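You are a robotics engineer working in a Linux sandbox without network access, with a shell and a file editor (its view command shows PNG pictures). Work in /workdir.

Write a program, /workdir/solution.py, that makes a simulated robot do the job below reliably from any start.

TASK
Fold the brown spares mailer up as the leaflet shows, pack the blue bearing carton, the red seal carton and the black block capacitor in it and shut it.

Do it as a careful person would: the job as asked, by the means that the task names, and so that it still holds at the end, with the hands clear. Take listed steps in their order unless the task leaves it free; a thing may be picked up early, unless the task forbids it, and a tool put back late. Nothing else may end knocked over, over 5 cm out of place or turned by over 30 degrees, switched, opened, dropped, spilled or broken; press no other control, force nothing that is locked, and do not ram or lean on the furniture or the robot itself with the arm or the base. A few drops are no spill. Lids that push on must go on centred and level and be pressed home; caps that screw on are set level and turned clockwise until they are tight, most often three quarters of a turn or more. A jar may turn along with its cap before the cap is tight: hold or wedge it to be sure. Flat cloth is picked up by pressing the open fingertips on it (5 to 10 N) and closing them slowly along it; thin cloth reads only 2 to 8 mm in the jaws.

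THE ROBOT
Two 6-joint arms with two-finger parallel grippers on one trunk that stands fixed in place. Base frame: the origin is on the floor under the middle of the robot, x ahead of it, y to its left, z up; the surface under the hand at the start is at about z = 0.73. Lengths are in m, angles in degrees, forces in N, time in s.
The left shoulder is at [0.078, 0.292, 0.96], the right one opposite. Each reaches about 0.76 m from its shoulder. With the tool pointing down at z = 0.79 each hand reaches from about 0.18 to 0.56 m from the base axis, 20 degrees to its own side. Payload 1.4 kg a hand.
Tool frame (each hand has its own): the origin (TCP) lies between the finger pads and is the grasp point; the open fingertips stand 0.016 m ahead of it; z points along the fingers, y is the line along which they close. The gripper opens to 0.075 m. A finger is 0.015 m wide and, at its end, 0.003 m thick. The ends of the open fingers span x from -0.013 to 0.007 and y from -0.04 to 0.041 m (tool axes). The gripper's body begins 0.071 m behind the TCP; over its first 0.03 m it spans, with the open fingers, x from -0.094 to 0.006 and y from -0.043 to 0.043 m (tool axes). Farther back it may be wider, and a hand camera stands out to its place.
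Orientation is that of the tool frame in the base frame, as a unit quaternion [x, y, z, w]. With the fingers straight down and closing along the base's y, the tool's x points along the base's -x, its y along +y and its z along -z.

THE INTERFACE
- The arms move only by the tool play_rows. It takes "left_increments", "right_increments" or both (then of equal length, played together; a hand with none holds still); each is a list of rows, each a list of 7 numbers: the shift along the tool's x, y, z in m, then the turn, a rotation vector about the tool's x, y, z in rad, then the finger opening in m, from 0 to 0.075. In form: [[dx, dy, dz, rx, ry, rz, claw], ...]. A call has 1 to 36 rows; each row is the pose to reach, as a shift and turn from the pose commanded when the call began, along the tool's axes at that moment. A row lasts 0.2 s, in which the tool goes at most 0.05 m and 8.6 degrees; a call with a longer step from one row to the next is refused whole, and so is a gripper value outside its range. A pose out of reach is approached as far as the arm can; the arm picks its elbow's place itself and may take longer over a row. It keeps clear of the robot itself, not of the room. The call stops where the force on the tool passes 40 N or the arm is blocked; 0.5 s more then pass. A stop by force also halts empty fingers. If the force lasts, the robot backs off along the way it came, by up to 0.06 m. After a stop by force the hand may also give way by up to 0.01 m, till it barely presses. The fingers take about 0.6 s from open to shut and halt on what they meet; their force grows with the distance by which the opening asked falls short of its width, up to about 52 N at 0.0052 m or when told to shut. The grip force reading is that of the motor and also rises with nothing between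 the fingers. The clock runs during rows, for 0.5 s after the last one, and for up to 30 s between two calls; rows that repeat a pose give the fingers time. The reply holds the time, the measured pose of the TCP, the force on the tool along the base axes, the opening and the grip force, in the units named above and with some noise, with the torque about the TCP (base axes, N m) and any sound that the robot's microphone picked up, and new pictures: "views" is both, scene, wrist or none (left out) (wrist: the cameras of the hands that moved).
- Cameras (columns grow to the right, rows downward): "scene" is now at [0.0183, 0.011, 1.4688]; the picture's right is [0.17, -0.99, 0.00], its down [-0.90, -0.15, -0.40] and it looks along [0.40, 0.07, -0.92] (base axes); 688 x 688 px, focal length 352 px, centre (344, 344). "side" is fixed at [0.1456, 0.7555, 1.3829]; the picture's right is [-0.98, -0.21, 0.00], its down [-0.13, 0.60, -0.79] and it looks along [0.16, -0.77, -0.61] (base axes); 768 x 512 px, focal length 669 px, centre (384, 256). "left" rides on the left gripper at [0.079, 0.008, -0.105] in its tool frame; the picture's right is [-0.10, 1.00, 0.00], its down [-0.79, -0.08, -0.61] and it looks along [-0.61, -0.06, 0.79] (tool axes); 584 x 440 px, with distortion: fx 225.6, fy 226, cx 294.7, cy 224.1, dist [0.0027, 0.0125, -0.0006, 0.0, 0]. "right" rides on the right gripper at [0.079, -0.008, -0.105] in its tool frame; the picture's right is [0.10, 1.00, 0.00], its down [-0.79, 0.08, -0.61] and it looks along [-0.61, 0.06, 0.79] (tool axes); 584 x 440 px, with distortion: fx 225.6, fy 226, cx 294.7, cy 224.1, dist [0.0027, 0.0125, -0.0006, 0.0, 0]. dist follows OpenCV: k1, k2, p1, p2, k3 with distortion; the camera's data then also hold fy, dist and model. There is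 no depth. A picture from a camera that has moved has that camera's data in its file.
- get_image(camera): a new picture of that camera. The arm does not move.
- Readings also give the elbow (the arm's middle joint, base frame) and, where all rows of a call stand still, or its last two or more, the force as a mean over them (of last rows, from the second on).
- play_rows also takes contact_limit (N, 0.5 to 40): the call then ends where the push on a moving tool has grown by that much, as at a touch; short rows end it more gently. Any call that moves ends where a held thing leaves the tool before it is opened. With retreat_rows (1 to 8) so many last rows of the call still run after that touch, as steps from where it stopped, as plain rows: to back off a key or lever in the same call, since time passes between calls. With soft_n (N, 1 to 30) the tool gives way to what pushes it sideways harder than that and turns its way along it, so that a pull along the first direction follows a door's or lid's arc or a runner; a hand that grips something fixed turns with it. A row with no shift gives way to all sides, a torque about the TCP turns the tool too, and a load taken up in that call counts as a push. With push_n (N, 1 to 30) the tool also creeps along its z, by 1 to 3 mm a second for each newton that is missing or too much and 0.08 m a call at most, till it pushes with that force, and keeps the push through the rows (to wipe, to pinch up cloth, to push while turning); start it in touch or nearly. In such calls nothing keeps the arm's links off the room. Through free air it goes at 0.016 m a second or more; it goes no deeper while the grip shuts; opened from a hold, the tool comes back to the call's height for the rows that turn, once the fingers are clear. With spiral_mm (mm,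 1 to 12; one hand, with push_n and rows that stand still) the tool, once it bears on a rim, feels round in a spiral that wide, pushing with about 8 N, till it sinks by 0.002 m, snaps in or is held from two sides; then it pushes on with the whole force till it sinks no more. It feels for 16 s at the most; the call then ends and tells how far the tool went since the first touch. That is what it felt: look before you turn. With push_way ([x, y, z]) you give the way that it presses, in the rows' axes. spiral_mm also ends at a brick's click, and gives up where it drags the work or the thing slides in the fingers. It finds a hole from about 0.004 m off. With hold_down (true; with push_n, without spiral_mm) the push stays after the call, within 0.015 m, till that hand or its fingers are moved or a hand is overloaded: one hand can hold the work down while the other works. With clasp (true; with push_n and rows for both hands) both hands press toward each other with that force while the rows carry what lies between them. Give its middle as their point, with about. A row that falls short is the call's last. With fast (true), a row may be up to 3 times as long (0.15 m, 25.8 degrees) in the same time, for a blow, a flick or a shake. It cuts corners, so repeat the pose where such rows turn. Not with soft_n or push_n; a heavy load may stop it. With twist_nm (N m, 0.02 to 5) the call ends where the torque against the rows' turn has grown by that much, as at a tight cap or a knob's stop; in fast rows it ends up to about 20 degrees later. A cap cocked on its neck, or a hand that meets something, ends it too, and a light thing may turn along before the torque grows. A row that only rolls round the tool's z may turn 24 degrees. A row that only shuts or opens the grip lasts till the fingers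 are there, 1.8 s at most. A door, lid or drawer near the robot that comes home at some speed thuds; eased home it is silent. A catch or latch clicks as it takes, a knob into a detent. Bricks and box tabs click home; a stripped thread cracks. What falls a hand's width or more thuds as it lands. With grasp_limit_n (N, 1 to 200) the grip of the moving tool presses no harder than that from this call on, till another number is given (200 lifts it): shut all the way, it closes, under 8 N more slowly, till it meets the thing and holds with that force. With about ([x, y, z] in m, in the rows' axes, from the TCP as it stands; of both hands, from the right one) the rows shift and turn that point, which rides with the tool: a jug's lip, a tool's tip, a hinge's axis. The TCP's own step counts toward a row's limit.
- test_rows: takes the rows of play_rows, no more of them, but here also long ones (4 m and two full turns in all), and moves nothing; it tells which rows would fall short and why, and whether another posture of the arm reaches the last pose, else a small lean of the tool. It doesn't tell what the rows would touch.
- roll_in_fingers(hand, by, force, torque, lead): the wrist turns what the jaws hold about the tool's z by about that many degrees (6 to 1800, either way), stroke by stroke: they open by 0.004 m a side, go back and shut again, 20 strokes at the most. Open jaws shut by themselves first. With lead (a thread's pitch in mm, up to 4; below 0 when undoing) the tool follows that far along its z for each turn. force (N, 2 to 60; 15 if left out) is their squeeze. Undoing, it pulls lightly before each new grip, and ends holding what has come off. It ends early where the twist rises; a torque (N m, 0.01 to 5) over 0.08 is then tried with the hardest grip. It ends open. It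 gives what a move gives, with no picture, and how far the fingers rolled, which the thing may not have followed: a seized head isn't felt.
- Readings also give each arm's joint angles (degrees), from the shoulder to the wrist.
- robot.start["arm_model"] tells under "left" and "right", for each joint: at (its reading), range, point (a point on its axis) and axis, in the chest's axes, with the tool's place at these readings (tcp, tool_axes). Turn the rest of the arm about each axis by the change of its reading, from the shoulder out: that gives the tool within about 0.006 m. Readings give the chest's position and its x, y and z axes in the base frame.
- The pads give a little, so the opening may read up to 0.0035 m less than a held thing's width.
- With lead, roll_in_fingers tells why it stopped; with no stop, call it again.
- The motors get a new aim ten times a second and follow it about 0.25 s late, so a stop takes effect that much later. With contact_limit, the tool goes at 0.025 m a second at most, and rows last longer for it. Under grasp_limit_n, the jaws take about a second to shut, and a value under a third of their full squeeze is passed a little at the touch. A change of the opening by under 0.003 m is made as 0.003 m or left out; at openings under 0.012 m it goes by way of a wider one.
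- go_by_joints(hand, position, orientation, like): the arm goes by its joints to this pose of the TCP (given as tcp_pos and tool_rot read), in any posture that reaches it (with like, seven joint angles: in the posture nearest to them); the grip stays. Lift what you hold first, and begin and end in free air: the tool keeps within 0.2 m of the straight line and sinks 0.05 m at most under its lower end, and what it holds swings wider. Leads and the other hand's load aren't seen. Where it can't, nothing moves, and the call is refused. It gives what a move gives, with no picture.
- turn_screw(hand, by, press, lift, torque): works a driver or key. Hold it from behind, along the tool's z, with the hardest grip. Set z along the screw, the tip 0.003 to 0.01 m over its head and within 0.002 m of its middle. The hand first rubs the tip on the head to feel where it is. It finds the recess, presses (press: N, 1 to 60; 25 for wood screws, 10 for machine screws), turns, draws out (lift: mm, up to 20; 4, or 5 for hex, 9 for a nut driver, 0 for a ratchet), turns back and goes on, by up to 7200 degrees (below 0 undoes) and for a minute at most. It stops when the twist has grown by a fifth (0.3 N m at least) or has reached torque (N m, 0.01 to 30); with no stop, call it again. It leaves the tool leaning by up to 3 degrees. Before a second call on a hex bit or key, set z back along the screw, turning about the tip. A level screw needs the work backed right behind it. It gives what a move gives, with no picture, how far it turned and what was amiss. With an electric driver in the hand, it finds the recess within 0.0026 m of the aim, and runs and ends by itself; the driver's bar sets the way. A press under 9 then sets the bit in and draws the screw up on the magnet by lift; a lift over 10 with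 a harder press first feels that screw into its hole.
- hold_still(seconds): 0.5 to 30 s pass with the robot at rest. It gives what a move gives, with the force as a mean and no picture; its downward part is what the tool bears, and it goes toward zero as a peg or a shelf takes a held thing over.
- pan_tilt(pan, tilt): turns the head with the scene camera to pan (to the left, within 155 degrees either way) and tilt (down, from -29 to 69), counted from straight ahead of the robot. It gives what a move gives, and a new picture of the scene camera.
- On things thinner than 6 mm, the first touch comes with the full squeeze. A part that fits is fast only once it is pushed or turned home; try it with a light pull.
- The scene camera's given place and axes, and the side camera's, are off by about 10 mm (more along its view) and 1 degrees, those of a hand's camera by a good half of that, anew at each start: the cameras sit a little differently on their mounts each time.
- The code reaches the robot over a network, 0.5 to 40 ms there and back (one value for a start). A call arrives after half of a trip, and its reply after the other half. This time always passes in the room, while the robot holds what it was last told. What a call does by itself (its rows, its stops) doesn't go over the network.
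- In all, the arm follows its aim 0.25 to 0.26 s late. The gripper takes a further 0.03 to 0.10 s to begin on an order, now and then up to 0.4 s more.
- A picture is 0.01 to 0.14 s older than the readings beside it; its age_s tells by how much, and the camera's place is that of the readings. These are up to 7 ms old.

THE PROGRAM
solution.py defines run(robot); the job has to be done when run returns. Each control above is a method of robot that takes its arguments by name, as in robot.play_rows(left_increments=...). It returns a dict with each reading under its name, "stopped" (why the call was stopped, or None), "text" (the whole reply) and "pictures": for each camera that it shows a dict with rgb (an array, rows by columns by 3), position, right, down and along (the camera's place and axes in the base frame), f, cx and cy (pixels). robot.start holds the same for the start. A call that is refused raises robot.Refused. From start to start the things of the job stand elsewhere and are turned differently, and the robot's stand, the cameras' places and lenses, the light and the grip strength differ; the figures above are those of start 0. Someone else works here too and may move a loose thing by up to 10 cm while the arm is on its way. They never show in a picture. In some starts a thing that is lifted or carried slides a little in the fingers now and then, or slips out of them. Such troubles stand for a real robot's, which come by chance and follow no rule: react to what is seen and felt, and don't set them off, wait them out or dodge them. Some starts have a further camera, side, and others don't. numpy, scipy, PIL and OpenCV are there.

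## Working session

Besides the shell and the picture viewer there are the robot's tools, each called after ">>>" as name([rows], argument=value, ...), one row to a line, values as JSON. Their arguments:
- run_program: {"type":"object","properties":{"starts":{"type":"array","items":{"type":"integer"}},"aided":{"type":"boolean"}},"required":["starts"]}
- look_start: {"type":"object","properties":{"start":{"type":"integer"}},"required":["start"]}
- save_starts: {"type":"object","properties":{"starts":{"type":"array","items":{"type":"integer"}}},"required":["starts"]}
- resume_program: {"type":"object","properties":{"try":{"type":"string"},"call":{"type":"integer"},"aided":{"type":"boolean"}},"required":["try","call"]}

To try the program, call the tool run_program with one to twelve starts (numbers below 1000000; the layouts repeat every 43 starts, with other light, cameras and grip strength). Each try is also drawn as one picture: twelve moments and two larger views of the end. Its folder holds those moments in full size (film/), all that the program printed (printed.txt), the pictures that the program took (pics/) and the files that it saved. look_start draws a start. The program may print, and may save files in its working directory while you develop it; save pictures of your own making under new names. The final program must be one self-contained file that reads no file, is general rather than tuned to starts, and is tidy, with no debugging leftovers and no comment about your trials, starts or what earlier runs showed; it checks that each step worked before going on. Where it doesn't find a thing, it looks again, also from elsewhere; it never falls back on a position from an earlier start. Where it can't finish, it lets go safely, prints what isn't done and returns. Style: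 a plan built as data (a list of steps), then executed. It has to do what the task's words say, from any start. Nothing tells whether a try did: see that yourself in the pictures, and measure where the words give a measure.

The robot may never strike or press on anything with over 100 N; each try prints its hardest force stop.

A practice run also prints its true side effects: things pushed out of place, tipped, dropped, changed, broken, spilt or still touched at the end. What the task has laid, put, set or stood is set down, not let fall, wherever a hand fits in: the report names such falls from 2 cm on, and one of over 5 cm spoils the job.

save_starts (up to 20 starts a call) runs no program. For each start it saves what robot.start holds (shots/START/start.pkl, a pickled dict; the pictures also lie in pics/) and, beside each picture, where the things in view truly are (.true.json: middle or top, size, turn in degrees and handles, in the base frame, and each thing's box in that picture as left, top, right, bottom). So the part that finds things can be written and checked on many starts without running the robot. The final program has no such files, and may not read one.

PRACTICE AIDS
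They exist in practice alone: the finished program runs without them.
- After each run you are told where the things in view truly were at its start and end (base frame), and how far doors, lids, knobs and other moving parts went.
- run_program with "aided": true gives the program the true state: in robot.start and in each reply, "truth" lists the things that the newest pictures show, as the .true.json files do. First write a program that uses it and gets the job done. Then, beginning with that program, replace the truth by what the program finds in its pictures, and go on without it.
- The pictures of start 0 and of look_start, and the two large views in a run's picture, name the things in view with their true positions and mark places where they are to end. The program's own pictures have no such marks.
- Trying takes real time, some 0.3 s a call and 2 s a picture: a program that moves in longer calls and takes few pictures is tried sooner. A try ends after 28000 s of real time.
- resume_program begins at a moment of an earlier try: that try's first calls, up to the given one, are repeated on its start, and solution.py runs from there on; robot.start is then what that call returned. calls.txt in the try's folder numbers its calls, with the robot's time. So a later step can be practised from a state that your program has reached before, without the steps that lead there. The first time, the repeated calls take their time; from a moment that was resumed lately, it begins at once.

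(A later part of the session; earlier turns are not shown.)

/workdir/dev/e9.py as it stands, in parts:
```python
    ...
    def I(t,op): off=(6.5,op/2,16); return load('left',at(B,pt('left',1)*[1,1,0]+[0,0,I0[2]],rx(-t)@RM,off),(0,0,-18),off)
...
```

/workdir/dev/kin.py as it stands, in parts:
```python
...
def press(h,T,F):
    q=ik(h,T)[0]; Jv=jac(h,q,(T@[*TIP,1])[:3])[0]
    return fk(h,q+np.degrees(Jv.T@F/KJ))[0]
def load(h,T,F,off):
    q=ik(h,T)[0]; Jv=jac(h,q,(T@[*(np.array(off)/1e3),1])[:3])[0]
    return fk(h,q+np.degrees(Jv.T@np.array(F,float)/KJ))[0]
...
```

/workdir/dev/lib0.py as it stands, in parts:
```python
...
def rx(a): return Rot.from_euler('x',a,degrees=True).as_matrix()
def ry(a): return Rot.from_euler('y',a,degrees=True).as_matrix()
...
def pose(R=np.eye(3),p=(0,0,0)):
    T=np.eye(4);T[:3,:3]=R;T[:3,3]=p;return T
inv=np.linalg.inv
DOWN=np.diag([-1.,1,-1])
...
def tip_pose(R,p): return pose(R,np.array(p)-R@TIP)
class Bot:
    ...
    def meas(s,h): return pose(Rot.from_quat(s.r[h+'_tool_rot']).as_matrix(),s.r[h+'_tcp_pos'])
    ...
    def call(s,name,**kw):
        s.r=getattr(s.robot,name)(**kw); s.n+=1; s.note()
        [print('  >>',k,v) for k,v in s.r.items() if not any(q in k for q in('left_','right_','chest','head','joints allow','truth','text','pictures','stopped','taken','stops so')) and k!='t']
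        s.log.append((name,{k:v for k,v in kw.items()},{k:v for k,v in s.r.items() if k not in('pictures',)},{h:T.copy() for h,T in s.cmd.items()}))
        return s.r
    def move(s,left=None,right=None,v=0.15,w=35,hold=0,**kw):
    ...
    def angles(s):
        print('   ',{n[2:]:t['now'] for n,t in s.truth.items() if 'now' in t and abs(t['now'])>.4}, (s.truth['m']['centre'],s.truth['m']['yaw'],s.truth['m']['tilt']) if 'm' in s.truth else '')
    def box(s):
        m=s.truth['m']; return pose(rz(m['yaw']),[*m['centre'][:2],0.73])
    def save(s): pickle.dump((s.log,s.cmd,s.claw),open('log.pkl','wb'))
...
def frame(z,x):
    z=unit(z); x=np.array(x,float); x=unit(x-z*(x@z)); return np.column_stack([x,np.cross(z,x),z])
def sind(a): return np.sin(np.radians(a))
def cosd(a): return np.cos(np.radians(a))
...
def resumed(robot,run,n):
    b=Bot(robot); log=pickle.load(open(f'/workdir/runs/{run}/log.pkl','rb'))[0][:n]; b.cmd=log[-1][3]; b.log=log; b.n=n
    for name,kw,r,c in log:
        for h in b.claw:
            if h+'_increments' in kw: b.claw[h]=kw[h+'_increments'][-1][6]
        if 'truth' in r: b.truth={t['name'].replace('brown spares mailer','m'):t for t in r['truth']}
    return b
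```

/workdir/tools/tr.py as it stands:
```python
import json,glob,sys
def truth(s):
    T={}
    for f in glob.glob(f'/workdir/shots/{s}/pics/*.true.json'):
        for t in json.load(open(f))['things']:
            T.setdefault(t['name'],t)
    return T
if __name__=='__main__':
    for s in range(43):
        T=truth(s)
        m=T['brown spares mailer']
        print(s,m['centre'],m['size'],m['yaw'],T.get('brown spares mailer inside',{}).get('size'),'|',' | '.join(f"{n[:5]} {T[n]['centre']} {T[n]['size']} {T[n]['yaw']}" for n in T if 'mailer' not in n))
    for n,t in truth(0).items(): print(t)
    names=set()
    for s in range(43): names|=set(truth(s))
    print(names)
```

```bash
cd /workdir; python - <<'E'
import sys; sys.path.insert(0,'tools')
from tr import truth
T=truth(29)
for n,t in T.items(): print({k:v for k,v in t.items() if k!='box'})
E
ls shots/29/pics; cat runs/023_start29/calls.txt | cut -c1-200 | head -30
```

```text
{'name': 'brown spares mailer', 'centre': [0.42, -0.002, 0.731], 'size': [0.186, 0.103, 0.003], 'yaw': -89.0, 'tilt': 0, 'foot_top_z': [0.73, 0.733]}
{'name': 'blue bearing carton', 'centre': [0.528, 0.243, 0.738], 'size': [0.044, 0.044, 0.017], 'yaw': 72.0, 'tilt': 0, 'foot_top_z': [0.73, 0.747]}
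{'name': 'brown spares mailer inside', 'top': [0.424, -0.002, 0.733], 'size': [0.142, 0.076], 'yaw': -89.0}
{'name': 'red seal carton', 'centre': [0.53, 0.33, 0.74], 'size': [0.038, 0.038, 0.02], 'yaw': -118.0, 'tilt': 0, 'foot_top_z': [0.73, 0.75]}
{'name': 'black block capacitor', 'centre': [0.648, -0.285, 0.739], 'size': [0.048, 0.032, 0.019], 'yaw': 131.0, 'tilt': 0, 'foot_top_z': [0.73, 0.749]}
{'name': 'brown spares mailer right front ear', 'centre': [0.341, -0.116, 0.731], 'handles': [[0.345, -0.133, 0.731]], 'moves': 'turns', 'axis': [-1.0, -0.03, 0.0], 'pivot': [0.338, -0.094, 0.731], 'now': -0.0, 'shut_open': [90.0, 0.0]}
{'name': 'brown spares mailer right wall top', 'centre': [0.424, -0.161, 0.731], 'moves': 'turns', 'axis': [-1.0, -0.03, 0.0], 'pivot': [0.424, -0.158, 0.731], 'now': -0.0, 'shut_open': [90.0, 0.0]}
{'name': 'brown spares mailer right outer wall', 'centre': [0.423, -0.127, 0.731], 'moves': 'turns', 'axis': [-1.0, -0.03, 0.0], 'pivot': [0.422, -0.095, 0.731], 'now': -0.0, 'shut_open': [90.0, 0.0]}
{'name': 'brown spares mailer right inner wall', 'centre': [0.425, -0.195, 0.731], 'handles': [[0.425, -0.219, 0.731]], 'moves': 'turns', 'axis': [-1.0, -0.03, 0.0], 'pivot': [0.424, -0.165, 0.731], 'now': -0.0, 'shut_open': [90.0, 0.0]}
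{'name': 'brown spares mailer right back ear', 'centre': [0.504, -0.112, 0.731], 'handles': [[0.501, -0.129, 0.731]], 'moves': 'turns', 'axis': [-1.0, -0.03, 0.0], 'pivot': [0.506, -0.089, 0.731], 'now': 0.0, 'shut_open': [90.0, 0.0]}
{'name': 'brown spares mailer front wall', 'centre': [0.337, -0.004, 0.731], 'moves': 'turns', 'axis': [-0.03, 1.0, 0.0], 'pivot': [0.368, -0.003, 0.731], 'now': 0.0, 'shut_open': [90.0, 0.0]}
{'name': 'brown spares mailer back wall', 'centre': [0.503, 0.001, 0.731], 'moves': 'turns', 'axis': [0.03, -1.0, 0.0], 'pivot': [0.471, 0.0, 0.731], 'now': -0.0, 'shut_open': [90.0, 0.0]}
{'name': 'brown spares mailer right lid wing', 'centre': [0.587, -0.102, 0.731], 'handles': [[0.597, -0.125, 0.731]], 'moves': 'turns', 'axis': [-1.0, -0.03, 0.0], 'pivot': [0.584, -0.079, 0.731], 'now': 0.0, 'shut_open': [90.0, 0.0]}
{'name': 'large former block', 'centre': [0.42, 0.49, 0.736], 'size': [0.104, 0.044, 0.013], 'yaw': -8.0, 'tilt': 0, 'foot_top_z': [0.73, 0.743]}
{'name': 'brown spares mailer left front ear', 'centre': [0.335, 0.109, 0.731], 'handles': [[0.339, 0.126, 0.731]], 'moves': 'turns', 'axis': [1.0, 0.03, 0.0], 'pivot': [0.334, 0.086, 0.731], 'now': -0.0, 'shut_open': [90.0, 0.0]}
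{'name': 'brown spares mailer lid', 'centre': [0.584, 0.003, 0.731], 'moves': 'turns', 'axis': [0.03, -1.0, 0.0], 'pivot': [0.534, 0.001, 0.731], 'now': -0.0, 'shut_open': [90.0, 0.0]}
000_left.json
000_left.png
000_left.true.json
000_right.json
000_right.png
000_right.true.json
000_scene.json
000_scene.png
000_scene.true.json
000_side.json
000_side.png
000_side.true.json
1 2.4 s play_rows
2 6.4 s play_rows
3 9.3 s play_rows
4 10.1 s play_rows
5 11.5 s play_rows
6 18.2 s play_rows
7 19.6 s play_rows
8 20.9 s play_rows
9 22.5 s play_rows
10 24.3 s play_rows
11 25.9 s play_rows
12 27.1 s play_rows
13 28.4 s play_rows
```

View /workdir/runs/023_start29/film.png

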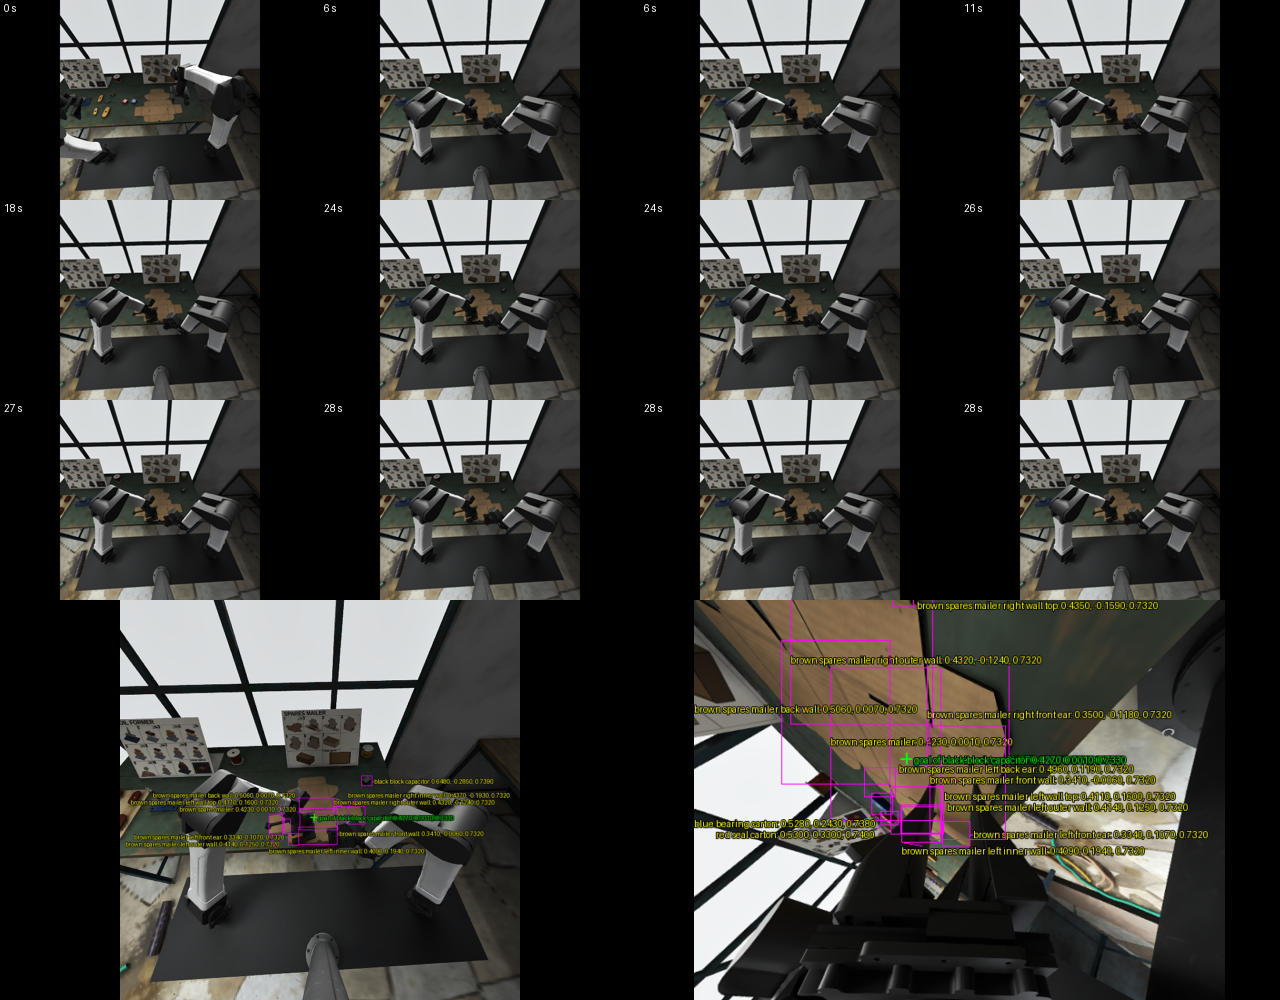

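```bash
cd /workdir; cat > dev/e11.py <<'E'
def Rb(lean,tilt,side): return rx(tilt)@ry(side*lean)@frame((0,0,-1),(side,0,0))
def at(B,p,R,off): return B@pose(R,np.array(p)/1e3-R@np.array(off)/1e3)
def run(robot):
    b=resumed(robot,'022_start29',10); B=b.box()
    def fw(): return b.truth.get('m front wall',{}).get('now')
    def mf(h): return np.round(B[:3,:3].T@b.r.get(h+'_mean force',b.r[h+'_force']),1)
    def pt(h,s): return ((inv(B)@b.meas(h)@[.0065,s*b.r[h+'_opening']/2,.016,1])[:3]*1e3).round(1)
    def st(*a): print(*a,'wall',fw(),'O',pt('left',-1),'I',pt('left',1),'F',mf('left'),'op',b.r['left_opening'],b.r['left_finger_force'])
    def sr(*a): print(*a,'wall',fw(),'tip',pt('right',1),mf('right'),'tilt',b.truth['m']['tilt'])
    X=-76; mid=(6.5,0,16); Rl=lambda t:Rb(22,t,-1)
    Ur=lambda y,z,N=0,F=0:press('right',at(B,(78,y,z),Rb(28,30,1),(6.5,12.5,16)),B[:3,:3]@[0,N,F])
    sr('start')
    b.move(right=Ur(-109,5,3,0),v=.03,hold=2,views='scene'); sr('bear')
    off=(6.5,37.5,16); I=lambda p:load('left',at(B,p,Rl(-8),off),(0,0,-26),off)
    b.move(left=(I(pt('left',1)+[0,0,-1]),.075),grasp_limit_n=200,hold=2,views='scene'); st('open')
    for y,z,N in ((-108,7,6),(-104,12,7),(-96,18,6),(-85,24,5),(-75,30,4)):
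        b.move(right=Ur(y,z,N),v=.04,hold=2,views='scene'); sr(y,z,N)
        if fw()<5: b.save(); return
        if fw()>30:
            a=fw(); p=pt('right',1)
            b.move(right=Ur(max(p[1]-25,-106),5),v=.04,hold=3,views='scene'); sr('   back')
    b.move(right=Ur(-65,35,3),v=.04,hold=2,views='both'); sr('held')
    def P(a,F=8): return load('left',at(B,(X,-51.6,3),Rl(90-a),mid),(0,0,-F),mid)
    b.move(right=[(Ur(-90,25),.06),Ur(-120,70),Ur(-120,150)],views='scene'); st('R away')
    if fw()<13: b.save(); return
    for a in (90,105,120,135):
        b.move(left=[(P(a),0.0)],hold=3,views='both'); st(a)
        b.move(left=P(a-25),hold=3,views='scene'); st(' back'); b.move(left=(pose(p=(0,0,.012))@b.cmd['left'],.05),hold=3,views='scene'); print('  rest',fw())
        b.move(left=(None,0.),hold=3)
    b.move(left=(None,.05),hold=3); b.call('hold_still',seconds=10); b.call('get_image',camera='scene'); print('later',fw()); b.angles()
    b.save()
E
cat dev/lib0.py dev/kin.py dev/e11.py > solution.py
```

```text
(no output)
```

>>> resume_program(try="022_start29", call=10, aided=true)

```text
start 29: the program ran to its end; ended at 30 s after 4 calls; force stops 0; side effects: pk mailer is still touched; picture: runs/024_start29/film.png
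truly, at the start (base frame, m): brown spares mailer middle [0.42, -0.002, 0.731], turned -89.0 degrees; blue bearing carton middle [0.528, 0.243, 0.738], turned 72.0 degrees; brown spares mailer inside top [0.424, -0.002, 0.733], turned -89.0 degrees; red seal carton middle [0.53, 0.33, 0.74], turned -118.0 degrees; black block capacitor middle [0.648, -0.285, 0.739], turned 131.0 degrees; brown spares mailer right front ear middle [0.341, -0.116, 0.731], turned to -0.0 degrees (shut 90.0, open 0.0); brown spares mailer right wall top middle [0.424, -0.161, 0.731], turned to -0.0 degrees (shut 90.0, open 0.0); brown spares mailer right outer wall middle [0.423, -0.127, 0.731], turned to -0.0 degrees (shut 90.0, open 0.0); brown spares mailer right inner wall middle [0.425, -0.195, 0.731], turned to -0.0 degrees (shut 90.0, open 0.0); brown spares mailer right back ear middle [0.504, -0.112, 0.731], turned to 0.0 degrees (shut 90.0, open 0.0); brown spares mailer front wall middle [0.337, -0.004, 0.731], turned to 0.0 degrees (shut 90.0, open 0.0); brown spares mailer back wall middle [0.503, 0.001, 0.731], turned to -0.0 degrees (shut 90.0, open 0.0); brown spares mailer right lid wing middle [0.587, -0.102, 0.731], turned to 0.0 degrees (shut 90.0, open 0.0); large former block middle [0.42, 0.49, 0.736], turned -8.0 degrees; brown spares mailer left front ear middle [0.335, 0.109, 0.731], turned to -0.0 degrees (shut 90.0, open 0.0); brown spares mailer lid middle [0.584, 0.003, 0.731], turned to -0.0 degrees (shut 90.0, open 0.0)
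truly, at the end (base frame, m): brown spares mailer middle [0.426, 0.003, 0.732], turned -84.0 degrees; blue bearing carton middle [0.528, 0.243, 0.738], turned 72.0 degrees; brown spares mailer inside top [0.43, 0.003, 0.733], turned -84.0 degrees; red seal carton middle [0.53, 0.33, 0.74], turned -118.0 degrees; black block capacitor middle [0.648, -0.285, 0.739], turned 131.0 degrees; brown spares mailer left front ear middle [0.332, 0.105, 0.732], turned to 0.0 degrees (shut 90.0, open 0.0); brown spares mailer right front ear middle [0.358, -0.118, 0.732], turned to 0.0 degrees (shut 90.0, open 0.0); brown spares mailer front wall middle [0.344, -0.007, 0.732], turned to 0.5 degrees (shut 90.0, open 0.0); brown spares mailer left outer wall middle [0.412, 0.127, 0.732], turned to 0.1 degrees (shut 90.0, open 0.0); brown spares mailer right outer wall middle [0.44, -0.122, 0.732], turned to 0.0 degrees (shut 90.0, open 0.0); brown spares mailer left wall top middle [0.408, 0.161, 0.732], turned to -0.0 degrees (shut 90.0, open 0.0); brown spares mailer right wall top middle [0.444, -0.156, 0.732], turned to -0.0 degrees (shut 90.0, open 0.0); brown spares mailer left inner wall middle [0.404, 0.195, 0.732], turned to -0.0 degrees (shut 90.0, open 0.0); brown spares mailer right inner wall middle [0.448, -0.19, 0.732], turned to -0.0 degrees (shut 90.0, open 0.0); brown spares mailer left back ear middle [0.495, 0.124, 0.732], turned to 0.1 degrees (shut 90.0, open 0.0); brown spares mailer back wall middle [0.509, 0.012, 0.732], turned to 0.0 degrees (shut 90.0, open 0.0)
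truly, parts that move: brown spares mailer right front ear turns from 90 (shut) to 0 (open) degrees: -0 at the start, -0 to -0 on the way, 0 at the end; brown spares mailer right wall top turns from 90 (shut) to 0 (open) degrees: -0 at the start, -0 to -0 on the way, -0 at the end; brown spares mailer right outer wall turns from 90 (shut) to 0 (open) degrees: -0 at the start, -0 to -0 on the way, 0 at the end; brown spares mailer right inner wall turns from 90 (shut) to 0 (open) degrees: -0 at the start, -0 to -0 on the way, -0 at the end; brown spares mailer right back ear turns from 90 (shut) to 0 (open) degrees: 0 at the start, 0 to 0 on the way, 0 at the end; brown spares mailer front wall turns from 90 (shut) to 0 (open) degrees: 0 at the start, 0 to 8.6 on the way, 0.5 at the end; brown spares mailer back wall turns from 90 (shut) to 0 (open) degrees: -0 at the start, -0 to -0 on the way, 0 at the end; brown spares mailer right lid wing turns from 90 (shut) to 0 (open) degrees: 0 at the start, 0 to 0 on the way, 0 at the end
start wall 8.6 tip [  78.9 -111.1    4.6] [ 0.2 -1.2  1. ] tilt 0
bear wall 8.6 tip [  79.  -109.9    5.1] [ 0.2 -2.  -0.4] tilt 0
open wall 8.2 O [ -82.4 -125.9    8.2] I [-82.5 -52.5  -3. ] F [-0.8 -1.3 24.7] op 0.0742 0.1
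-108 7 6 wall 7.5 tip [  82.3 -101.2   10.4] [ 0.2 -1.8 -2.5] tilt 0
-104 12 7 wall 0.5 tip [ 76.  -84.9  24. ] [-0.3 -0.3 -0.6] tilt 0
```

```bash
cd /workdir; cat > dev/e12.py <<'E'
def Rb(lean,tilt,side): return rx(tilt)@ry(side*lean)@frame((0,0,-1),(side,0,0))
def at(B,p,R,off): return B@pose(R,np.array(p)/1e3-R@np.array(off)/1e3)
def run(robot):
    b=resumed(robot,'022_start29',9); B=b.box(); S={'left':-1,'right':1}
    def fw(): return b.truth.get('m front wall',{}).get('now')
    def mf(h): return np.round(B[:3,:3].T@b.r.get(h+'_mean force',b.r[h+'_force']),1)
    def pt(h,s): return ((inv(B)@b.meas(h)@[.0065,s*b.r[h+'_opening']/2,.016,1])[:3]*1e3).round(1)
    def st(h,*a): print(h[0],*a,'wall',fw(),'O',pt(h,S[h]),'I',pt(h,-S[h]),'F',mf(h),'op',b.r[h+'_opening'],b.r[h+'_finger_force'],'box',b.truth['m']['centre'],b.truth['m']['yaw'],b.truth['m']['tilt'])
    def I(h,p,t,op,P):
        off=(6.5,-S[h]*op/2,16); return load(h,at(B,p,Rb(22 if h=='left' else 28,-t,S[h]),off),(0,0,-P),off)
    r='right'; l='left'
    b.move(right=[(pose(p=(0,0,.03))@b.cmd[r],.075),I(r,(78,-45,30),-2,75,0),I(r,(78,-45,10),-2,75,0)],grasp_limit_n=200)
    b.move(right=[I(r,(78,-45,2),-1,75,0),I(r,(78,-45,1),-1,75,16)],v=.02,hold=2,views='scene'); st(r,'down'); z0=pt(r,-1)[2]
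    b.move(right=(None,0.),hold=2,grasp_limit_n=9,views='both'); st(r,'squeeze')
    b.move(left=[(None,.075)],grasp_limit_n=200); b.move(left=I(l,(-76,-45,60),0,75,0),views='scene'); st(r,'L off')
    p=pt(r,-1)*[1,1,0]+[0,0,z0]
    for t in (10,20,30,10,40,15,50,25):
        b.move(right=I(r,p,t,b.r['right_opening']*1e3,18),w=20,hold=3,views='both' if t in(30,50) else 'scene'); st(r,t)
        if fw()<3: b.save(); return
    b.move(right=(None,.075),grasp_limit_n=200,hold=2,views='both'); st(r,'open')
    b.save()
E
cat dev/lib0.py dev/kin.py dev/e12.py > solution.py; cat runs/022_start29/printed.txt
```

```text
down wall 0.0 O [ -77.7 -119.2   -2.2] I [-78.3 -44.6  -0.5] F [-1.9  2.2 22. ] op 0.0746 0.0
R [  78.5 -129.8    3. ] [  8.8 -15.9  30.1]
shift wall 0.0 O [ -78.8 -122.    -2.6] I [-80.4 -47.5  -2.3] F [-1.3  3.6 20.7] op 0.0746 0.1
squeeze wall 0.0 O [ -78.3 -120.2   -2.3] I [-79.5 -50.2  -2.5] F [-1.6  0.1 22.8] op 0.07 6.3
1 wall 0.0 O [ -78.3 -120.5   -1.5] I [-79.3 -53.8  -1.8] F [ 0.3  0.4 15.7] op 0.0667 6.3
5 wall 3.2 O [ -79.4 -119.3    2.3] I [-80.8 -52.7  -1.6] F [-0.3 -1.6 16.7] op 0.0667 6.3
9.5 wall 8.6 O [ -79.3 -118.2    8.5] I [-80.6 -52.1  -0.9] F [-0.1 -2.1 18.2] op 0.0667 5.2
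under [  78.7 -111.1    4.8] [ 0.2 -1.1  0.7] 8.6
lift [  82.5 -106.4   13.7] [-1.  -2.5 -3.7] 8.8
```

>>> resume_program(try="022_start29", call=9, aided=true)

```text
start 29: the program ran to its end; ended at 53 s after 14 calls; force stops 1, the hardest at 47 N; side effects: pk mailer is still touched; pk mailer front is still touched; picture: runs/025_start29/film.png
truly, at the start (base frame, m): brown spares mailer middle [0.42, -0.002, 0.731], turned -89.0 degrees; blue bearing carton middle [0.528, 0.243, 0.738], turned 72.0 degrees; brown spares mailer inside top [0.424, -0.002, 0.733], turned -89.0 degrees; red seal carton middle [0.53, 0.33, 0.74], turned -118.0 degrees; black block capacitor middle [0.648, -0.285, 0.739], turned 131.0 degrees; brown spares mailer right front ear middle [0.341, -0.116, 0.731], turned to -0.0 degrees (shut 90.0, open 0.0); brown spares mailer right wall top middle [0.424, -0.161, 0.731], turned to -0.0 degrees (shut 90.0, open 0.0); brown spares mailer right outer wall middle [0.423, -0.127, 0.731], turned to -0.0 degrees (shut 90.0, open 0.0); brown spares mailer right inner wall middle [0.425, -0.195, 0.731], turned to -0.0 degrees (shut 90.0, open 0.0); brown spares mailer right back ear middle [0.504, -0.112, 0.731], turned to 0.0 degrees (shut 90.0, open 0.0); brown spares mailer front wall middle [0.337, -0.004, 0.731], turned to 0.0 degrees (shut 90.0, open 0.0); brown spares mailer back wall middle [0.503, 0.001, 0.731], turned to -0.0 degrees (shut 90.0, open 0.0); brown spares mailer right lid wing middle [0.587, -0.102, 0.731], turned to 0.0 degrees (shut 90.0, open 0.0); large former block middle [0.42, 0.49, 0.736], turned -8.0 degrees; brown spares mailer left front ear middle [0.335, 0.109, 0.731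], turned to -0.0 degrees (shut 90.0, open 0.0); brown spares mailer lid middle [0.584, 0.003, 0.731], turned to -0.0 degrees (shut 90.0, open 0.0)
truly, at the end (base frame, m): brown spares mailer middle [0.421, 0.003, 0.732], turned -88.0 degrees; blue bearing carton middle [0.528, 0.243, 0.738], turned 72.0 degrees; brown spares mailer inside top [0.425, 0.003, 0.733], turned -88.0 degrees; red seal carton middle [0.53, 0.33, 0.74], turned -118.0 degrees; black block capacitor middle [0.648, -0.285, 0.739], turned 131.0 degrees; brown spares mailer right front ear middle [0.345, -0.113, 0.744], turned to 0.0 degrees (shut 90.0, open 0.0); brown spares mailer left front ear middle [0.338, 0.112, 0.744], turned to 0.0 degrees (shut 90.0, open 0.0); brown spares mailer front wall middle [0.341, 0.0, 0.744], turned to 23.8 degrees (shut 90.0, open 0.0); brown spares mailer right outer wall middle [0.425, -0.122, 0.732], turned to 0.4 degrees (shut 90.0, open 0.0); brown spares mailer right wall top middle [0.426, -0.157, 0.732], turned to -0.0 degrees (shut 90.0, open 0.0); brown spares mailer left outer wall middle [0.416, 0.128, 0.732], turned to 0.0 degrees (shut 90.0, open 0.0); brown spares mailer right inner wall middle [0.427, -0.191, 0.732], turned to -0.0 degrees (shut 90.0, open 0.0); brown spares mailer left wall top middle [0.415, 0.162, 0.732], turned to -0.0 degrees (shut 90.0, open 0.0); brown spares mailer right back ear middle [0.506, -0.107, 0.732], turned to 0.4 degrees (shut 90.0, open 0.0); brown spares mailer left inner wall middle [0.414, 0.196, 0.732], turned to -0.0 degrees (shut 90.0, open 0.0); brown spares mailer back wall middle [0.504, 0.005, 0.732], turned to -0.1 degrees (shut 90.0, open 0.0)
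truly, parts that move: brown spares mailer right front ear turns from 90 (shut) to 0 (open) degrees: -0 at the start, -0 to -0 on the way, 0 at the end; brown spares mailer right wall top turns from 90 (shut) to 0 (open) degrees: -0 at the start, -0 to -0 on the way, -0 at the end; brown spares mailer right outer wall turns from 90 (shut) to 0 (open) degrees: -0 at the start, -0 to 0.4 on the way, 0.4 at the end; brown spares mailer right inner wall turns from 90 (shut) to 0 (open) degrees: -0 at the start, -0 to -0 on the way, -0 at the end; brown spares mailer right back ear turns from 90 (shut) to 0 (open) degrees: 0 at the start, 0 to 0.4 on the way, 0.4 at the end; brown spares mailer front wall turns from 90 (shut) to 0 (open) degrees: 0 at the start, 0 to 57.9 on the way, 23.8 at the end; brown spares mailer back wall turns from 90 (shut) to 0 (open) degrees: -0 at the start, -0.1 to -0 on the way, -0.1 at the end; brown spares mailer right lid wing turns from 90 (shut) to 0 (open) degrees: 0 at the start, 0 to 0 on the way, 0 at the end
r down wall 8.5 O [  79.9 -123.1    0.9] I [ 80.2 -48.5   1.5] F [ 1.4 -2.2 22.4] op 0.0746 0.1 box [0.418, -0.002, 0.731] -88.0 0
r squeeze wall 8.7 O [  79.8 -117.8    0.4] I [ 80.  -50.5   1.4] F [ 1.7 -2.4 21.9] op 0.0673 10.3 box [0.418, -0.002, 0.731] -88.0 0
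r L off wall 8.7 O [  79.9 -117.9    0.5] I [ 80.1 -50.6   1.5] F [ 2.9 -3.2 23.8] op 0.0673 10.1 box [0.418, -0.002, 0.731] -88.0 0
r 10 wall 20.1 O [  81.5 -114.7   12.8] I [ 81.7 -48.9   2.1] F [ 0.1 -1.3 19.6] op 0.0667 7.7 box [0.418, -0.002, 0.731] -88.0 0
r 20 wall 31.4 O [  81.5 -109.5   23.6] I [ 81.5 -47.8   2.3] F [ 0.2 -0.2 20.1] op 0.0653 7.9 box [0.418, -0.002, 0.731] -88.0 0
r 30 wall 42.5 O [  81.6 -103.5   33. ] I [ 81.4 -47.5   1.9] F [ 0.2  0.2 19.9] op 0.064 5.4 box [0.418, -0.002, 0.731] -88.0 0
r 10 wall 21.3 O [  80.  -115.2   13.7] I [ 80.  -51.6   1.8] F [ 1.4 -0.2 22.8] op 0.0647 10.3 box [0.418, -0.002, 0.732] -88.0 0
r 40 wall 50.5 O [ 81.5 -97.1  39.8] I [ 81.1 -52.6   2.8] F [-0.3  0.7 17.6] op 0.0578 17.9 box [0.419, -0.002, 0.731] -88.0 0
r 15 wall 26.3 O [  80.1 -111.4   18.8] I [ 80.  -55.9   2.8] F [ 1.3 -0.2 23.4] op 0.0578 9.7 box [0.42, -0.002, 0.732] -88.0 0
STOP stopped in row 8 (right hand): the force on the tool passed its limit at 47 N (the readings are from after the stop); the commanded pose is now the measured one []
r 50 wall 57.9 O [ 73.6 -90.4  49.4] I [ 74.5 -51.8   6.9] F [ 0.4 -0.4  4.5] op 0.0574 4.8 box [0.426, 0.001, 0.732] -92.0 0
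r 25 wall 36.1 O [  78.6 -104.3   27.6] I [ 77.5 -53.6   3. ] F [-1.1  0.1 24.9] op 0.0564 5.3 box [0.421, 0.003, 0.732] -88.0 0
r open wall 23.8 O [  79.6 -115.6   34.5] I [ 78.6 -49.6   1.3] F [ 0.2 -0.4 27.2] op 0.0739 0.1 box [0.421, 0.003, 0.732] -88.0 0
```

```bash
cd /workdir; tail -3 runs/025_start29/calls.txt; python - <<'E'
import pickle
L=pickle.load(open('/workdir/runs/025_start29/log.pkl','rb'))[0]; print(len(L))
E
cat > dev/e13.py <<'E'
def Rb(lean,tilt,side): return rx(tilt)@ry(side*lean)@frame((0,0,-1),(side,0,0))
def at(B,p,R,off): return B@pose(R,np.array(p)/1e3-R@np.array(off)/1e3)
def run(robot):
    b=resumed(robot,'025_start29',23); B=b.box(); S={'left':-1,'right':1}; LEAN={'left':22,'right':28}
    def fw(): return b.truth.get('m front wall',{}).get('now')
    def mf(h): return np.round(B[:3,:3].T@b.r.get(h+'_mean force',b.r[h+'_force']),1)
    def pt(h,s): return ((inv(B)@b.meas(h)@[.0065,s*b.r[h+'_opening']/2,.016,1])[:3]*1e3).round(1)
    def st(h,*a): print(h[0],*a,'wall',fw(),'I',pt(h,-S[h]),'F',mf(h),'op',b.r[h+'_opening'],b.r[h+'_finger_force'],b.truth['m']['centre'],b.truth['m']['yaw'],b.truth['m']['tilt'])
    def I(h,p,t,op,P):
        off=(6.5,-S[h]*op/2,16); return load(h,at(B,p,Rb(LEAN[h],-t,S[h]),off),(0,0,-P),off)
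    r='right'; l='left'
    b.move(right=[I(r,(78,-47,10),5,75,0),I(r,(78,-45,10),-1,75,0)],left=I(l,(-76,-45,10),0,75,0))
    b.move(left=[I(l,(-76,-45,1),0,75,0),I(l,(-76,-45,-1),0,75,16)],v=.02,hold=2,views='scene'); st(l,'down'); z0=pt(l,1)[2]
    b.move(left=(None,0.),hold=2,grasp_limit_n=9); p=pt(l,1)*[1,1,0]+[0,0,z0]
    b.move(left=I(l,p,24,b.r['left_opening']*1e3,18),w=20,hold=2,views='scene'); st(l,24)
    b.move(right=[I(r,(78,-45,2),-1,75,0),I(r,(78,-45,1),-1,75,16)],v=.02,hold=2)
    b.move(right=(None,0.),hold=2,grasp_limit_n=9,views='scene'); st(r,'sq')
    b.move(left=[(None,.075)],grasp_limit_n=200); b.move(left=[I(l,(-76,-45,90),10,75,0),tip_pose(DOWN,[.3,.25,.9])],views='scene'); st(r,'L off')
    for g in (20,200):
        b.move(right=(None,0.),hold=4,grasp_limit_n=g,views='scene'); st(r,'grip',g)
    if b.r['right_opening']>.01: b.save(); return
    b.move(right=(None,.075),hold=2,views='scene'); st(r,'open')
    LEAN[r]=0
    b.move(right=[pose(p=(0,0,.08))@b.cmd[r],I(r,(30,-45,85),0,75,0),I(r,(30,-45,8),0,75,0)])
    def P(a,F=10,op=3): return I(r,(30,-51.6+1.5*sind(a)-3*cosd(a)*(a>90),3),a-90,op,F)
    b.move(right=I(r,(30,-48,2),0,75,12),v=.03)
    b.move(right=[(I(r,(30,-48,2),0,o,12),o/1e3) for o in (60,45,30,15,3)]+[(P(90),0)],v=.04,hold=3,views='scene'); st(r,'pinch')
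    for a in (90,105,120,130,140,150):
        b.move(right=[(P(a),0.0)],hold=3,views='both'); st(r,a)
        b.move(right=P(90),hold=3,views='scene'); st(r,'  at 90')
        b.move(right=(I(r,(30,-25,12),0,75,0),.075),hold=3,views='scene'); print('  rest',fw())
        b.move(right=[(I(r,(30,-48,2),0,75,8),.075),(P(90),0.)],v=.04,hold=3)
    b.move(right=(I(r,(30,-15,12),0,75,0),.075),hold=3); b.call('hold_still',seconds=20); b.call('get_image',camera='scene'); print('later',fw()); b.angles()
    b.save()
E
cat dev/lib0.py dev/kin.py dev/e13.py > solution.py
```

```text
21 48.9 s play_rows
22 51.4 s play_rows
23 52.8 s play_rows
23
```

>>> resume_program(try="025_start29", call=23, aided=true)

```text
start 29: the program ran to its end; ended at 163 s after 41 calls; force stops 6, the hardest at 51 N; side effects: pk mailer is still touched; picture: runs/026_start29/film.png
truly, at the start (base frame, m): brown spares mailer middle [0.42, -0.002, 0.731], turned -89.0 degrees; blue bearing carton middle [0.528, 0.243, 0.738], turned 72.0 degrees; brown spares mailer inside top [0.424, -0.002, 0.733], turned -89.0 degrees; red seal carton middle [0.53, 0.33, 0.74], turned -118.0 degrees; black block capacitor middle [0.648, -0.285, 0.739], turned 131.0 degrees; brown spares mailer right front ear middle [0.341, -0.116, 0.731], turned to -0.0 degrees (shut 90.0, open 0.0); brown spares mailer right wall top middle [0.424, -0.161, 0.731], turned to -0.0 degrees (shut 90.0, open 0.0); brown spares mailer right outer wall middle [0.423, -0.127, 0.731], turned to -0.0 degrees (shut 90.0, open 0.0); brown spares mailer right inner wall middle [0.425, -0.195, 0.731], turned to -0.0 degrees (shut 90.0, open 0.0); brown spares mailer right back ear middle [0.504, -0.112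, 0.731], turned to 0.0 degrees (shut 90.0, open 0.0); brown spares mailer front wall middle [0.337, -0.004, 0.731], turned to 0.0 degrees (shut 90.0, open 0.0); brown spares mailer back wall middle [0.503, 0.001, 0.731], turned to -0.0 degrees (shut 90.0, open 0.0); brown spares mailer right lid wing middle [0.587, -0.102, 0.731], turned to 0.0 degrees (shut 90.0, open 0.0); large former block middle [0.42, 0.49, 0.736], turned -8.0 degrees; brown spares mailer left front ear middle [0.335, 0.109, 0.731], turned to -0.0 degrees (shut 90.0, open 0.0); brown spares mailer lid middle [0.584, 0.003, 0.731], turned to -0.0 degrees (shut 90.0, open 0.0)
truly, at the end (base frame, m): brown spares mailer middle [0.435, -0.012, 0.731], turned -87.0 degrees; blue bearing carton middle [0.528, 0.243, 0.738], turned 72.0 degrees; brown spares mailer inside top [0.439, -0.012, 0.733], turned -87.0 degrees; red seal carton middle [0.53, 0.33, 0.74], turned -118.0 degrees; black block capacitor middle [0.648, -0.285, 0.739], turned 131.0 degrees; brown spares mailer front wall middle [0.369, -0.015, 0.759], turned to 61.9 degrees (shut 90.0, open 0.0); brown spares mailer right front ear middle [0.376, -0.127, 0.758], turned to 1.2 degrees (shut 90.0, open 0.0); brown spares mailer left front ear middle [0.364, 0.097, 0.758], turned to 0.0 degrees (shut 90.0, open 0.0); brown spares mailer right outer wall middle [0.442, -0.137, 0.732], turned to 0.0 degrees (shut 90.0, open 0.0); brown spares mailer back wall middle [0.518, -0.008, 0.731], turned to -0.0 degrees (shut 90.0, open 0.0); brown spares mailer left outer wall middle [0.429, 0.113, 0.732], turned to 0.0 degrees (shut 90.0, open 0.0); brown spares mailer right wall top middle [0.443, -0.171, 0.732], turned to -0.0 degrees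 (shut 90.0, open 0.0); brown spares mailer right back ear middle [0.522, -0.12, 0.732], turned to 0.4 degrees (shut 90.0, open 0.0); brown spares mailer left wall top middle [0.428, 0.148, 0.732], turned to -0.0 degrees (shut 90.0, open 0.0); brown spares mailer right inner wall middle [0.445, -0.205, 0.732], turned to -0.0 degrees (shut 90.0, open 0.0); brown spares mailer left back ear middle [0.511, 0.105, 0.732], turned to 0.4 degrees (shut 90.0, open 0.0)
truly, parts that move: brown spares mailer right front ear turns from 90 (shut) to 0 (open) degrees: -0 at the start, -0 to 2.3 on the way, 1.2 at the end; brown spares mailer right wall top turns from 90 (shut) to 0 (open) degrees: -0 at the start, -0.1 to -0 on the way, -0 at the end; brown spares mailer right outer wall turns from 90 (shut) to 0 (open) degrees: -0 at the start, -0 to 1.1 on the way, 0 at the end; brown spares mailer right inner wall turns from 90 (shut) to 0 (open) degrees: -0 at the start, -0 to -0 on the way, -0 at the end; brown spares mailer right back ear turns from 90 (shut) to 0 (open) degrees: 0 at the start, 0 to 0.4 on the way, 0.4 at the end; brown spares mailer front wall turns from 90 (shut) to 0 (open) degrees: 0 at the start, 0 to 109.6 on the way, 61.9 at the end; brown spares mailer back wall turns from 90 (shut) to 0 (open) degrees: -0 at the start, -0.1 to 5.4 on the way, -0 at the end; brown spares mailer right lid wing turns from 90 (shut) to 0 (open) degrees: 0 at the start, 0 to 0.3 on the way, 0.3 at the end
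 49.7
r 105 wall 103.2 I [ 36.6 -54.7   0.8] F [-1.9 -1.9 18.9] op 0.0023 53.9 [0.419, 0.004, 0.731] -89.0 0
r   at 90 wall 90.0 I [ 36.3 -55.5   1.5] F [-4.3 -0.4 20. ] op 0.002 53.8 [0.419, 0.004, 0.732] -89.0 0
  rest 54.6
r 120 wall 108.9 I [ 35.6 -43.7  -0.9] F [-3.8 -6.4 30.9] op 0.0026 54.4 [0.434, 0.007, 0.731] -91.0 0
r   at 90 wall 86.4 I [ 34.3 -46.6   1.3] F [-2.5  1.4 19.6] op 0.002 53.9 [0.43, 0.005, 0.732] -89.0 0
  rest 58.7
STOP stopped in row 7 (right hand): the force on the tool passed its limit at 42 N (the readings are from after the stop); the commanded pose is now the measured one []
r 130 wall 105.8 I [ 43.4 -53.2  11.1] F [-0.3 -2.6 16.2] op 0.0026 53.6 [0.421, 0.003, 0.736] -88.0 5
STOP stopped in row 3 (right hand): the force on the tool passed its limit at 40 N (the readings are from after the stop); the commanded pose is now the measured one []
r   at 90 wall 105.4 I [ 41.2 -53.5   6.2] F [ 1.3 -0.8  4.1] op 0.0023 53.9 [0.421, 0.003, 0.733] -88.0 2
  rest 59.6
  >> right hand out of reach, approached as far as the arm can row 6 (row 6: joint 4 at its end (1 is at the shoulder); short by 0.003 m and 3.0 degrees)
STOP stopped in row 7 (right hand): the force on the tool passed its limit at 41 N (the readings are from after the stop); the commanded pose is now the measured one [('right hand out of reach, approached as far as the arm can', 'row 6 (row 6: joint 4 at its end (1 is at the shoulder); short by 0.003 m and 3.0 degrees)')]
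r 140 wall 107.8 I [ 45.3 -54.8   9.4] F [-2.4 -2.2 15.4] op 0.0026 53.9 [0.417, -0.005, 0.735] -83.0 4
r   at 90 wall 92.7 I [ 38.  -61.3   1.8] F [ 1.8 -0.7 18.9] op 0.0023 53.9 [0.413, -0.004, 0.731] -86.0 0
  rest 60.6
  >> right hand out of reach, approached as far as the arm can row 7 (row 7: joint 4 at its end (1 is at the shoulder); short by 0.005 m and 4.0 degrees)
STOP stopped in row 8 (right hand): the force on the tool passed its limit at 44 N (the readings are from after the stop); the commanded pose is now the measured one [('right hand out of reach, approached as far as the arm can', 'row 7 (row 7: joint 4 at its end (1 is at the shoulder); short by 0.005 m and 4.0 degrees)')]
r 150 wall 109.6 I [ 54.3 -69.8  10.6] F [-0.3 -1.  16. ] op 0.0026 54.6 [0.404, -0.021, 0.736] -84.0 5
r   at 90 wall 95.5 I [ 47.5 -74.    1.3] F [ 1.8 -1.5 23. ] op 0.0023 54.0 [0.4, -0.018, 0.732] -87.0 0
  rest 61.9
later 61.9
    {'front wall': 61.9, 'right front ear': 1.2} ([0.435, -0.012, 0.731], -87.0, 0)
```

```bash
cd /workdir; head -14 runs/026_start29/printed.txt; ls runs/026_start29/pics | grep png | tr '\n' ' '; mkdir -p /tmp/v
```

```text
l down wall 23.8 I [-79.3 -48.9  -2.4] F [-1.7 -2.1 22.3] op 0.0746 0.1 [0.423, 0.004, 0.732] -88.0 0
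l 24 wall 49.9 I [-78.7 -54.5   0.4] F [-1.1  0.6 27.5] op 0.0561 7.4 [0.421, 0.004, 0.732] -88.0 0
r sq wall 49.9 I [ 84.4 -50.5  -3.6] F [ 3.3 -2.6 29.9] op 0.07 6.1 [0.421, 0.003, 0.731] -88.0 0
r L off wall 26.1 I [ 84.  -51.6  -3.5] F [ 4.2 -2.7 30.5] op 0.0667 5.6 [0.42, 0.003, 0.732] -88.0 0
r grip 20 wall 44.4 I [ 84.1 -58.3  -3.5] F [ 3.6 -1.6 28.9] op 0.0469 9.8 [0.419, 0.003, 0.732] -88.0 0
r grip 200 wall 82.2 I [ 82.5 -63.3  -1.8] F [ 3.8  0.9 24.9] op 0.0023 53.9 [0.419, 0.003, 0.732] -89.0 0
STOP stopped in row 1 (right hand): the force on the tool passed its limit at 51 N (the readings are from after the stop); the commanded pose is now the measured one []
r open wall 41.5 I [ 78.6 -56.6   3.3] F [ 3.5 -3.6 28.7] op 0.0647 0.2 [0.419, 0.004, 0.732] -89.0 0
r pinch wall 89.8 I [ 36.4 -57.    0.4] F [-4.4 -1.3 20.8] op 0.0023 54.0 [0.417, 0.004, 0.731] -89.0 0
r 90 wall 90.0 I [ 36.4 -57.2   0.4] F [-3.6 -1.4 20.6] op 0.002 54.2 [0.417, 0.004, 0.731] -89.0 0
r   at 90 wall 90.1 I [ 36.4 -57.2   0.4] F [-3.8 -1.4 20.5] op 0.002 53.6 [0.417, 0.004, 0.731] -89.0 0
  rest 49.7
r 105 wall 103.2 I [ 36.6 -54.7   0.8] F [-1.9 -1.9 18.9] op 0.0023 53.9 [0.419, 0.004, 0.731] -89.0 0
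r   at 90 wall 90.0 I [ 36.3 -55.5   1.5] F [-4.3 -0.4 20. ] op 0.002 53.8 [0.419, 0.004, 0.732] -89.0 0
033_right.png 033_scene.png 035_scene.png 038_scene.png 040_scene.png 042_scene.png 043_scene.png 044_scene.png 045_scene.png 048_scene.png 049_right.png 049_scene.png 050_scene.png 051_scene.png 053_right.png 053_scene.png 054_scene.png 055_scene.png 057_right.png 057_scene.png 058_scene.png 059_scene.png 061_right.png 061_scene.png 062_scene.png 063_scene.png 065_right.png 065_scene.png 066_scene.png 067_scene.png 069_right.png 069_scene.png 070_scene.png 071_scene.png 076_scene.png 
```

```bash
cd /workdir; tail -1 runs/026_start29/calls.txt; cat > dev/e14.py <<'E'
def Rb(lean,tilt,side): return rx(tilt)@ry(side*lean)@frame((0,0,-1),(side,0,0))
def at(B,p,R,off): return B@pose(R,np.array(p)/1e3-R@np.array(off)/1e3)
def run(robot):
    b=resumed(robot,'026_start29',64); B=b.box(); r='right'
    def fw(): return b.truth.get('m front wall',{}).get('now')
    def mf(h): return np.round(B[:3,:3].T@b.r.get(h+'_mean force',b.r[h+'_force']),1)
    def pt(h,s): return ((inv(b.box())@b.meas(h)@[0,s*b.r[h+'_opening']/2,.016,1])[:3]*1e3).round(1)
    def st(*a): print(*a,'wall',fw(),'O',pt(r,1),'F',mf(r),b.r[r+'_opening'],b.truth['m']['centre'],b.truth['m']['yaw'],b.truth['m']['tilt'])
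    def P(a,t,op=3,rad=40,N=0,F=0):
        p=(20,-51.6-rad*cosd(a)-1.5*sind(a),1.5+rad*sind(a)-1.5*cosd(a)); off=(0,op/2,16)
        return load(r,at(B,p,Rb(0,-t,1),off),B[:3,:3]@[0,N,-F],off)
    def grab():
        nonlocal B
        B=b.box(); a=fw(); t=max(a-90,-20)
        mid=lambda rad:at(B,(20,-51.6-rad*cosd(a),1.5+rad*sind(a)),Rb(0,-t,1),(0,0,16))
        b.move(right=[(mid(90),.05),mid(40)]); b.move(right=(None,0.),hold=3)
        b.move(right=P(90,0,F=12),hold=1,views='scene'); st(' grab')
    def rest():
        b.move(right=P(85,-5,F=5),hold=0); b.move(right=(None,.06),hold=1); b.move(right=pose(p=(0,0,.06))@b.cmd[r],views='scene'); print('   rest',fw(),b.truth['m right front ear']['now'])
    b.move(right=pose(p=(0,0,.08))@b.cmd[r],views='scene')
    grab(); b.move(right=P(105,15,F=14),hold=2,views='scene'); st(105); b.call('hold_still',seconds=30); b.call('get_image',camera='scene'); st('30s'); rest()
    for a in (125,140,155):
        grab(); b.move(right=P(118,28,F=16),hold=1,views='scene'); st(118)
        b.move(right=(P(120,28,8,N=4,F=8),.012),hold=1,views='scene'); st(' loose')
        b.move(right=(P(a,28,22,N=8*sind(a),F=-8*cosd(a)),.022),v=.04,hold=2,views='both'); st(a)
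        b.move(right=(P(100,10,22),.022),v=.06); rest()
    b.save()
E
cat dev/lib0.py dev/kin.py dev/e14.py > solution.py
```

```text
64 163.0 s get_image
```

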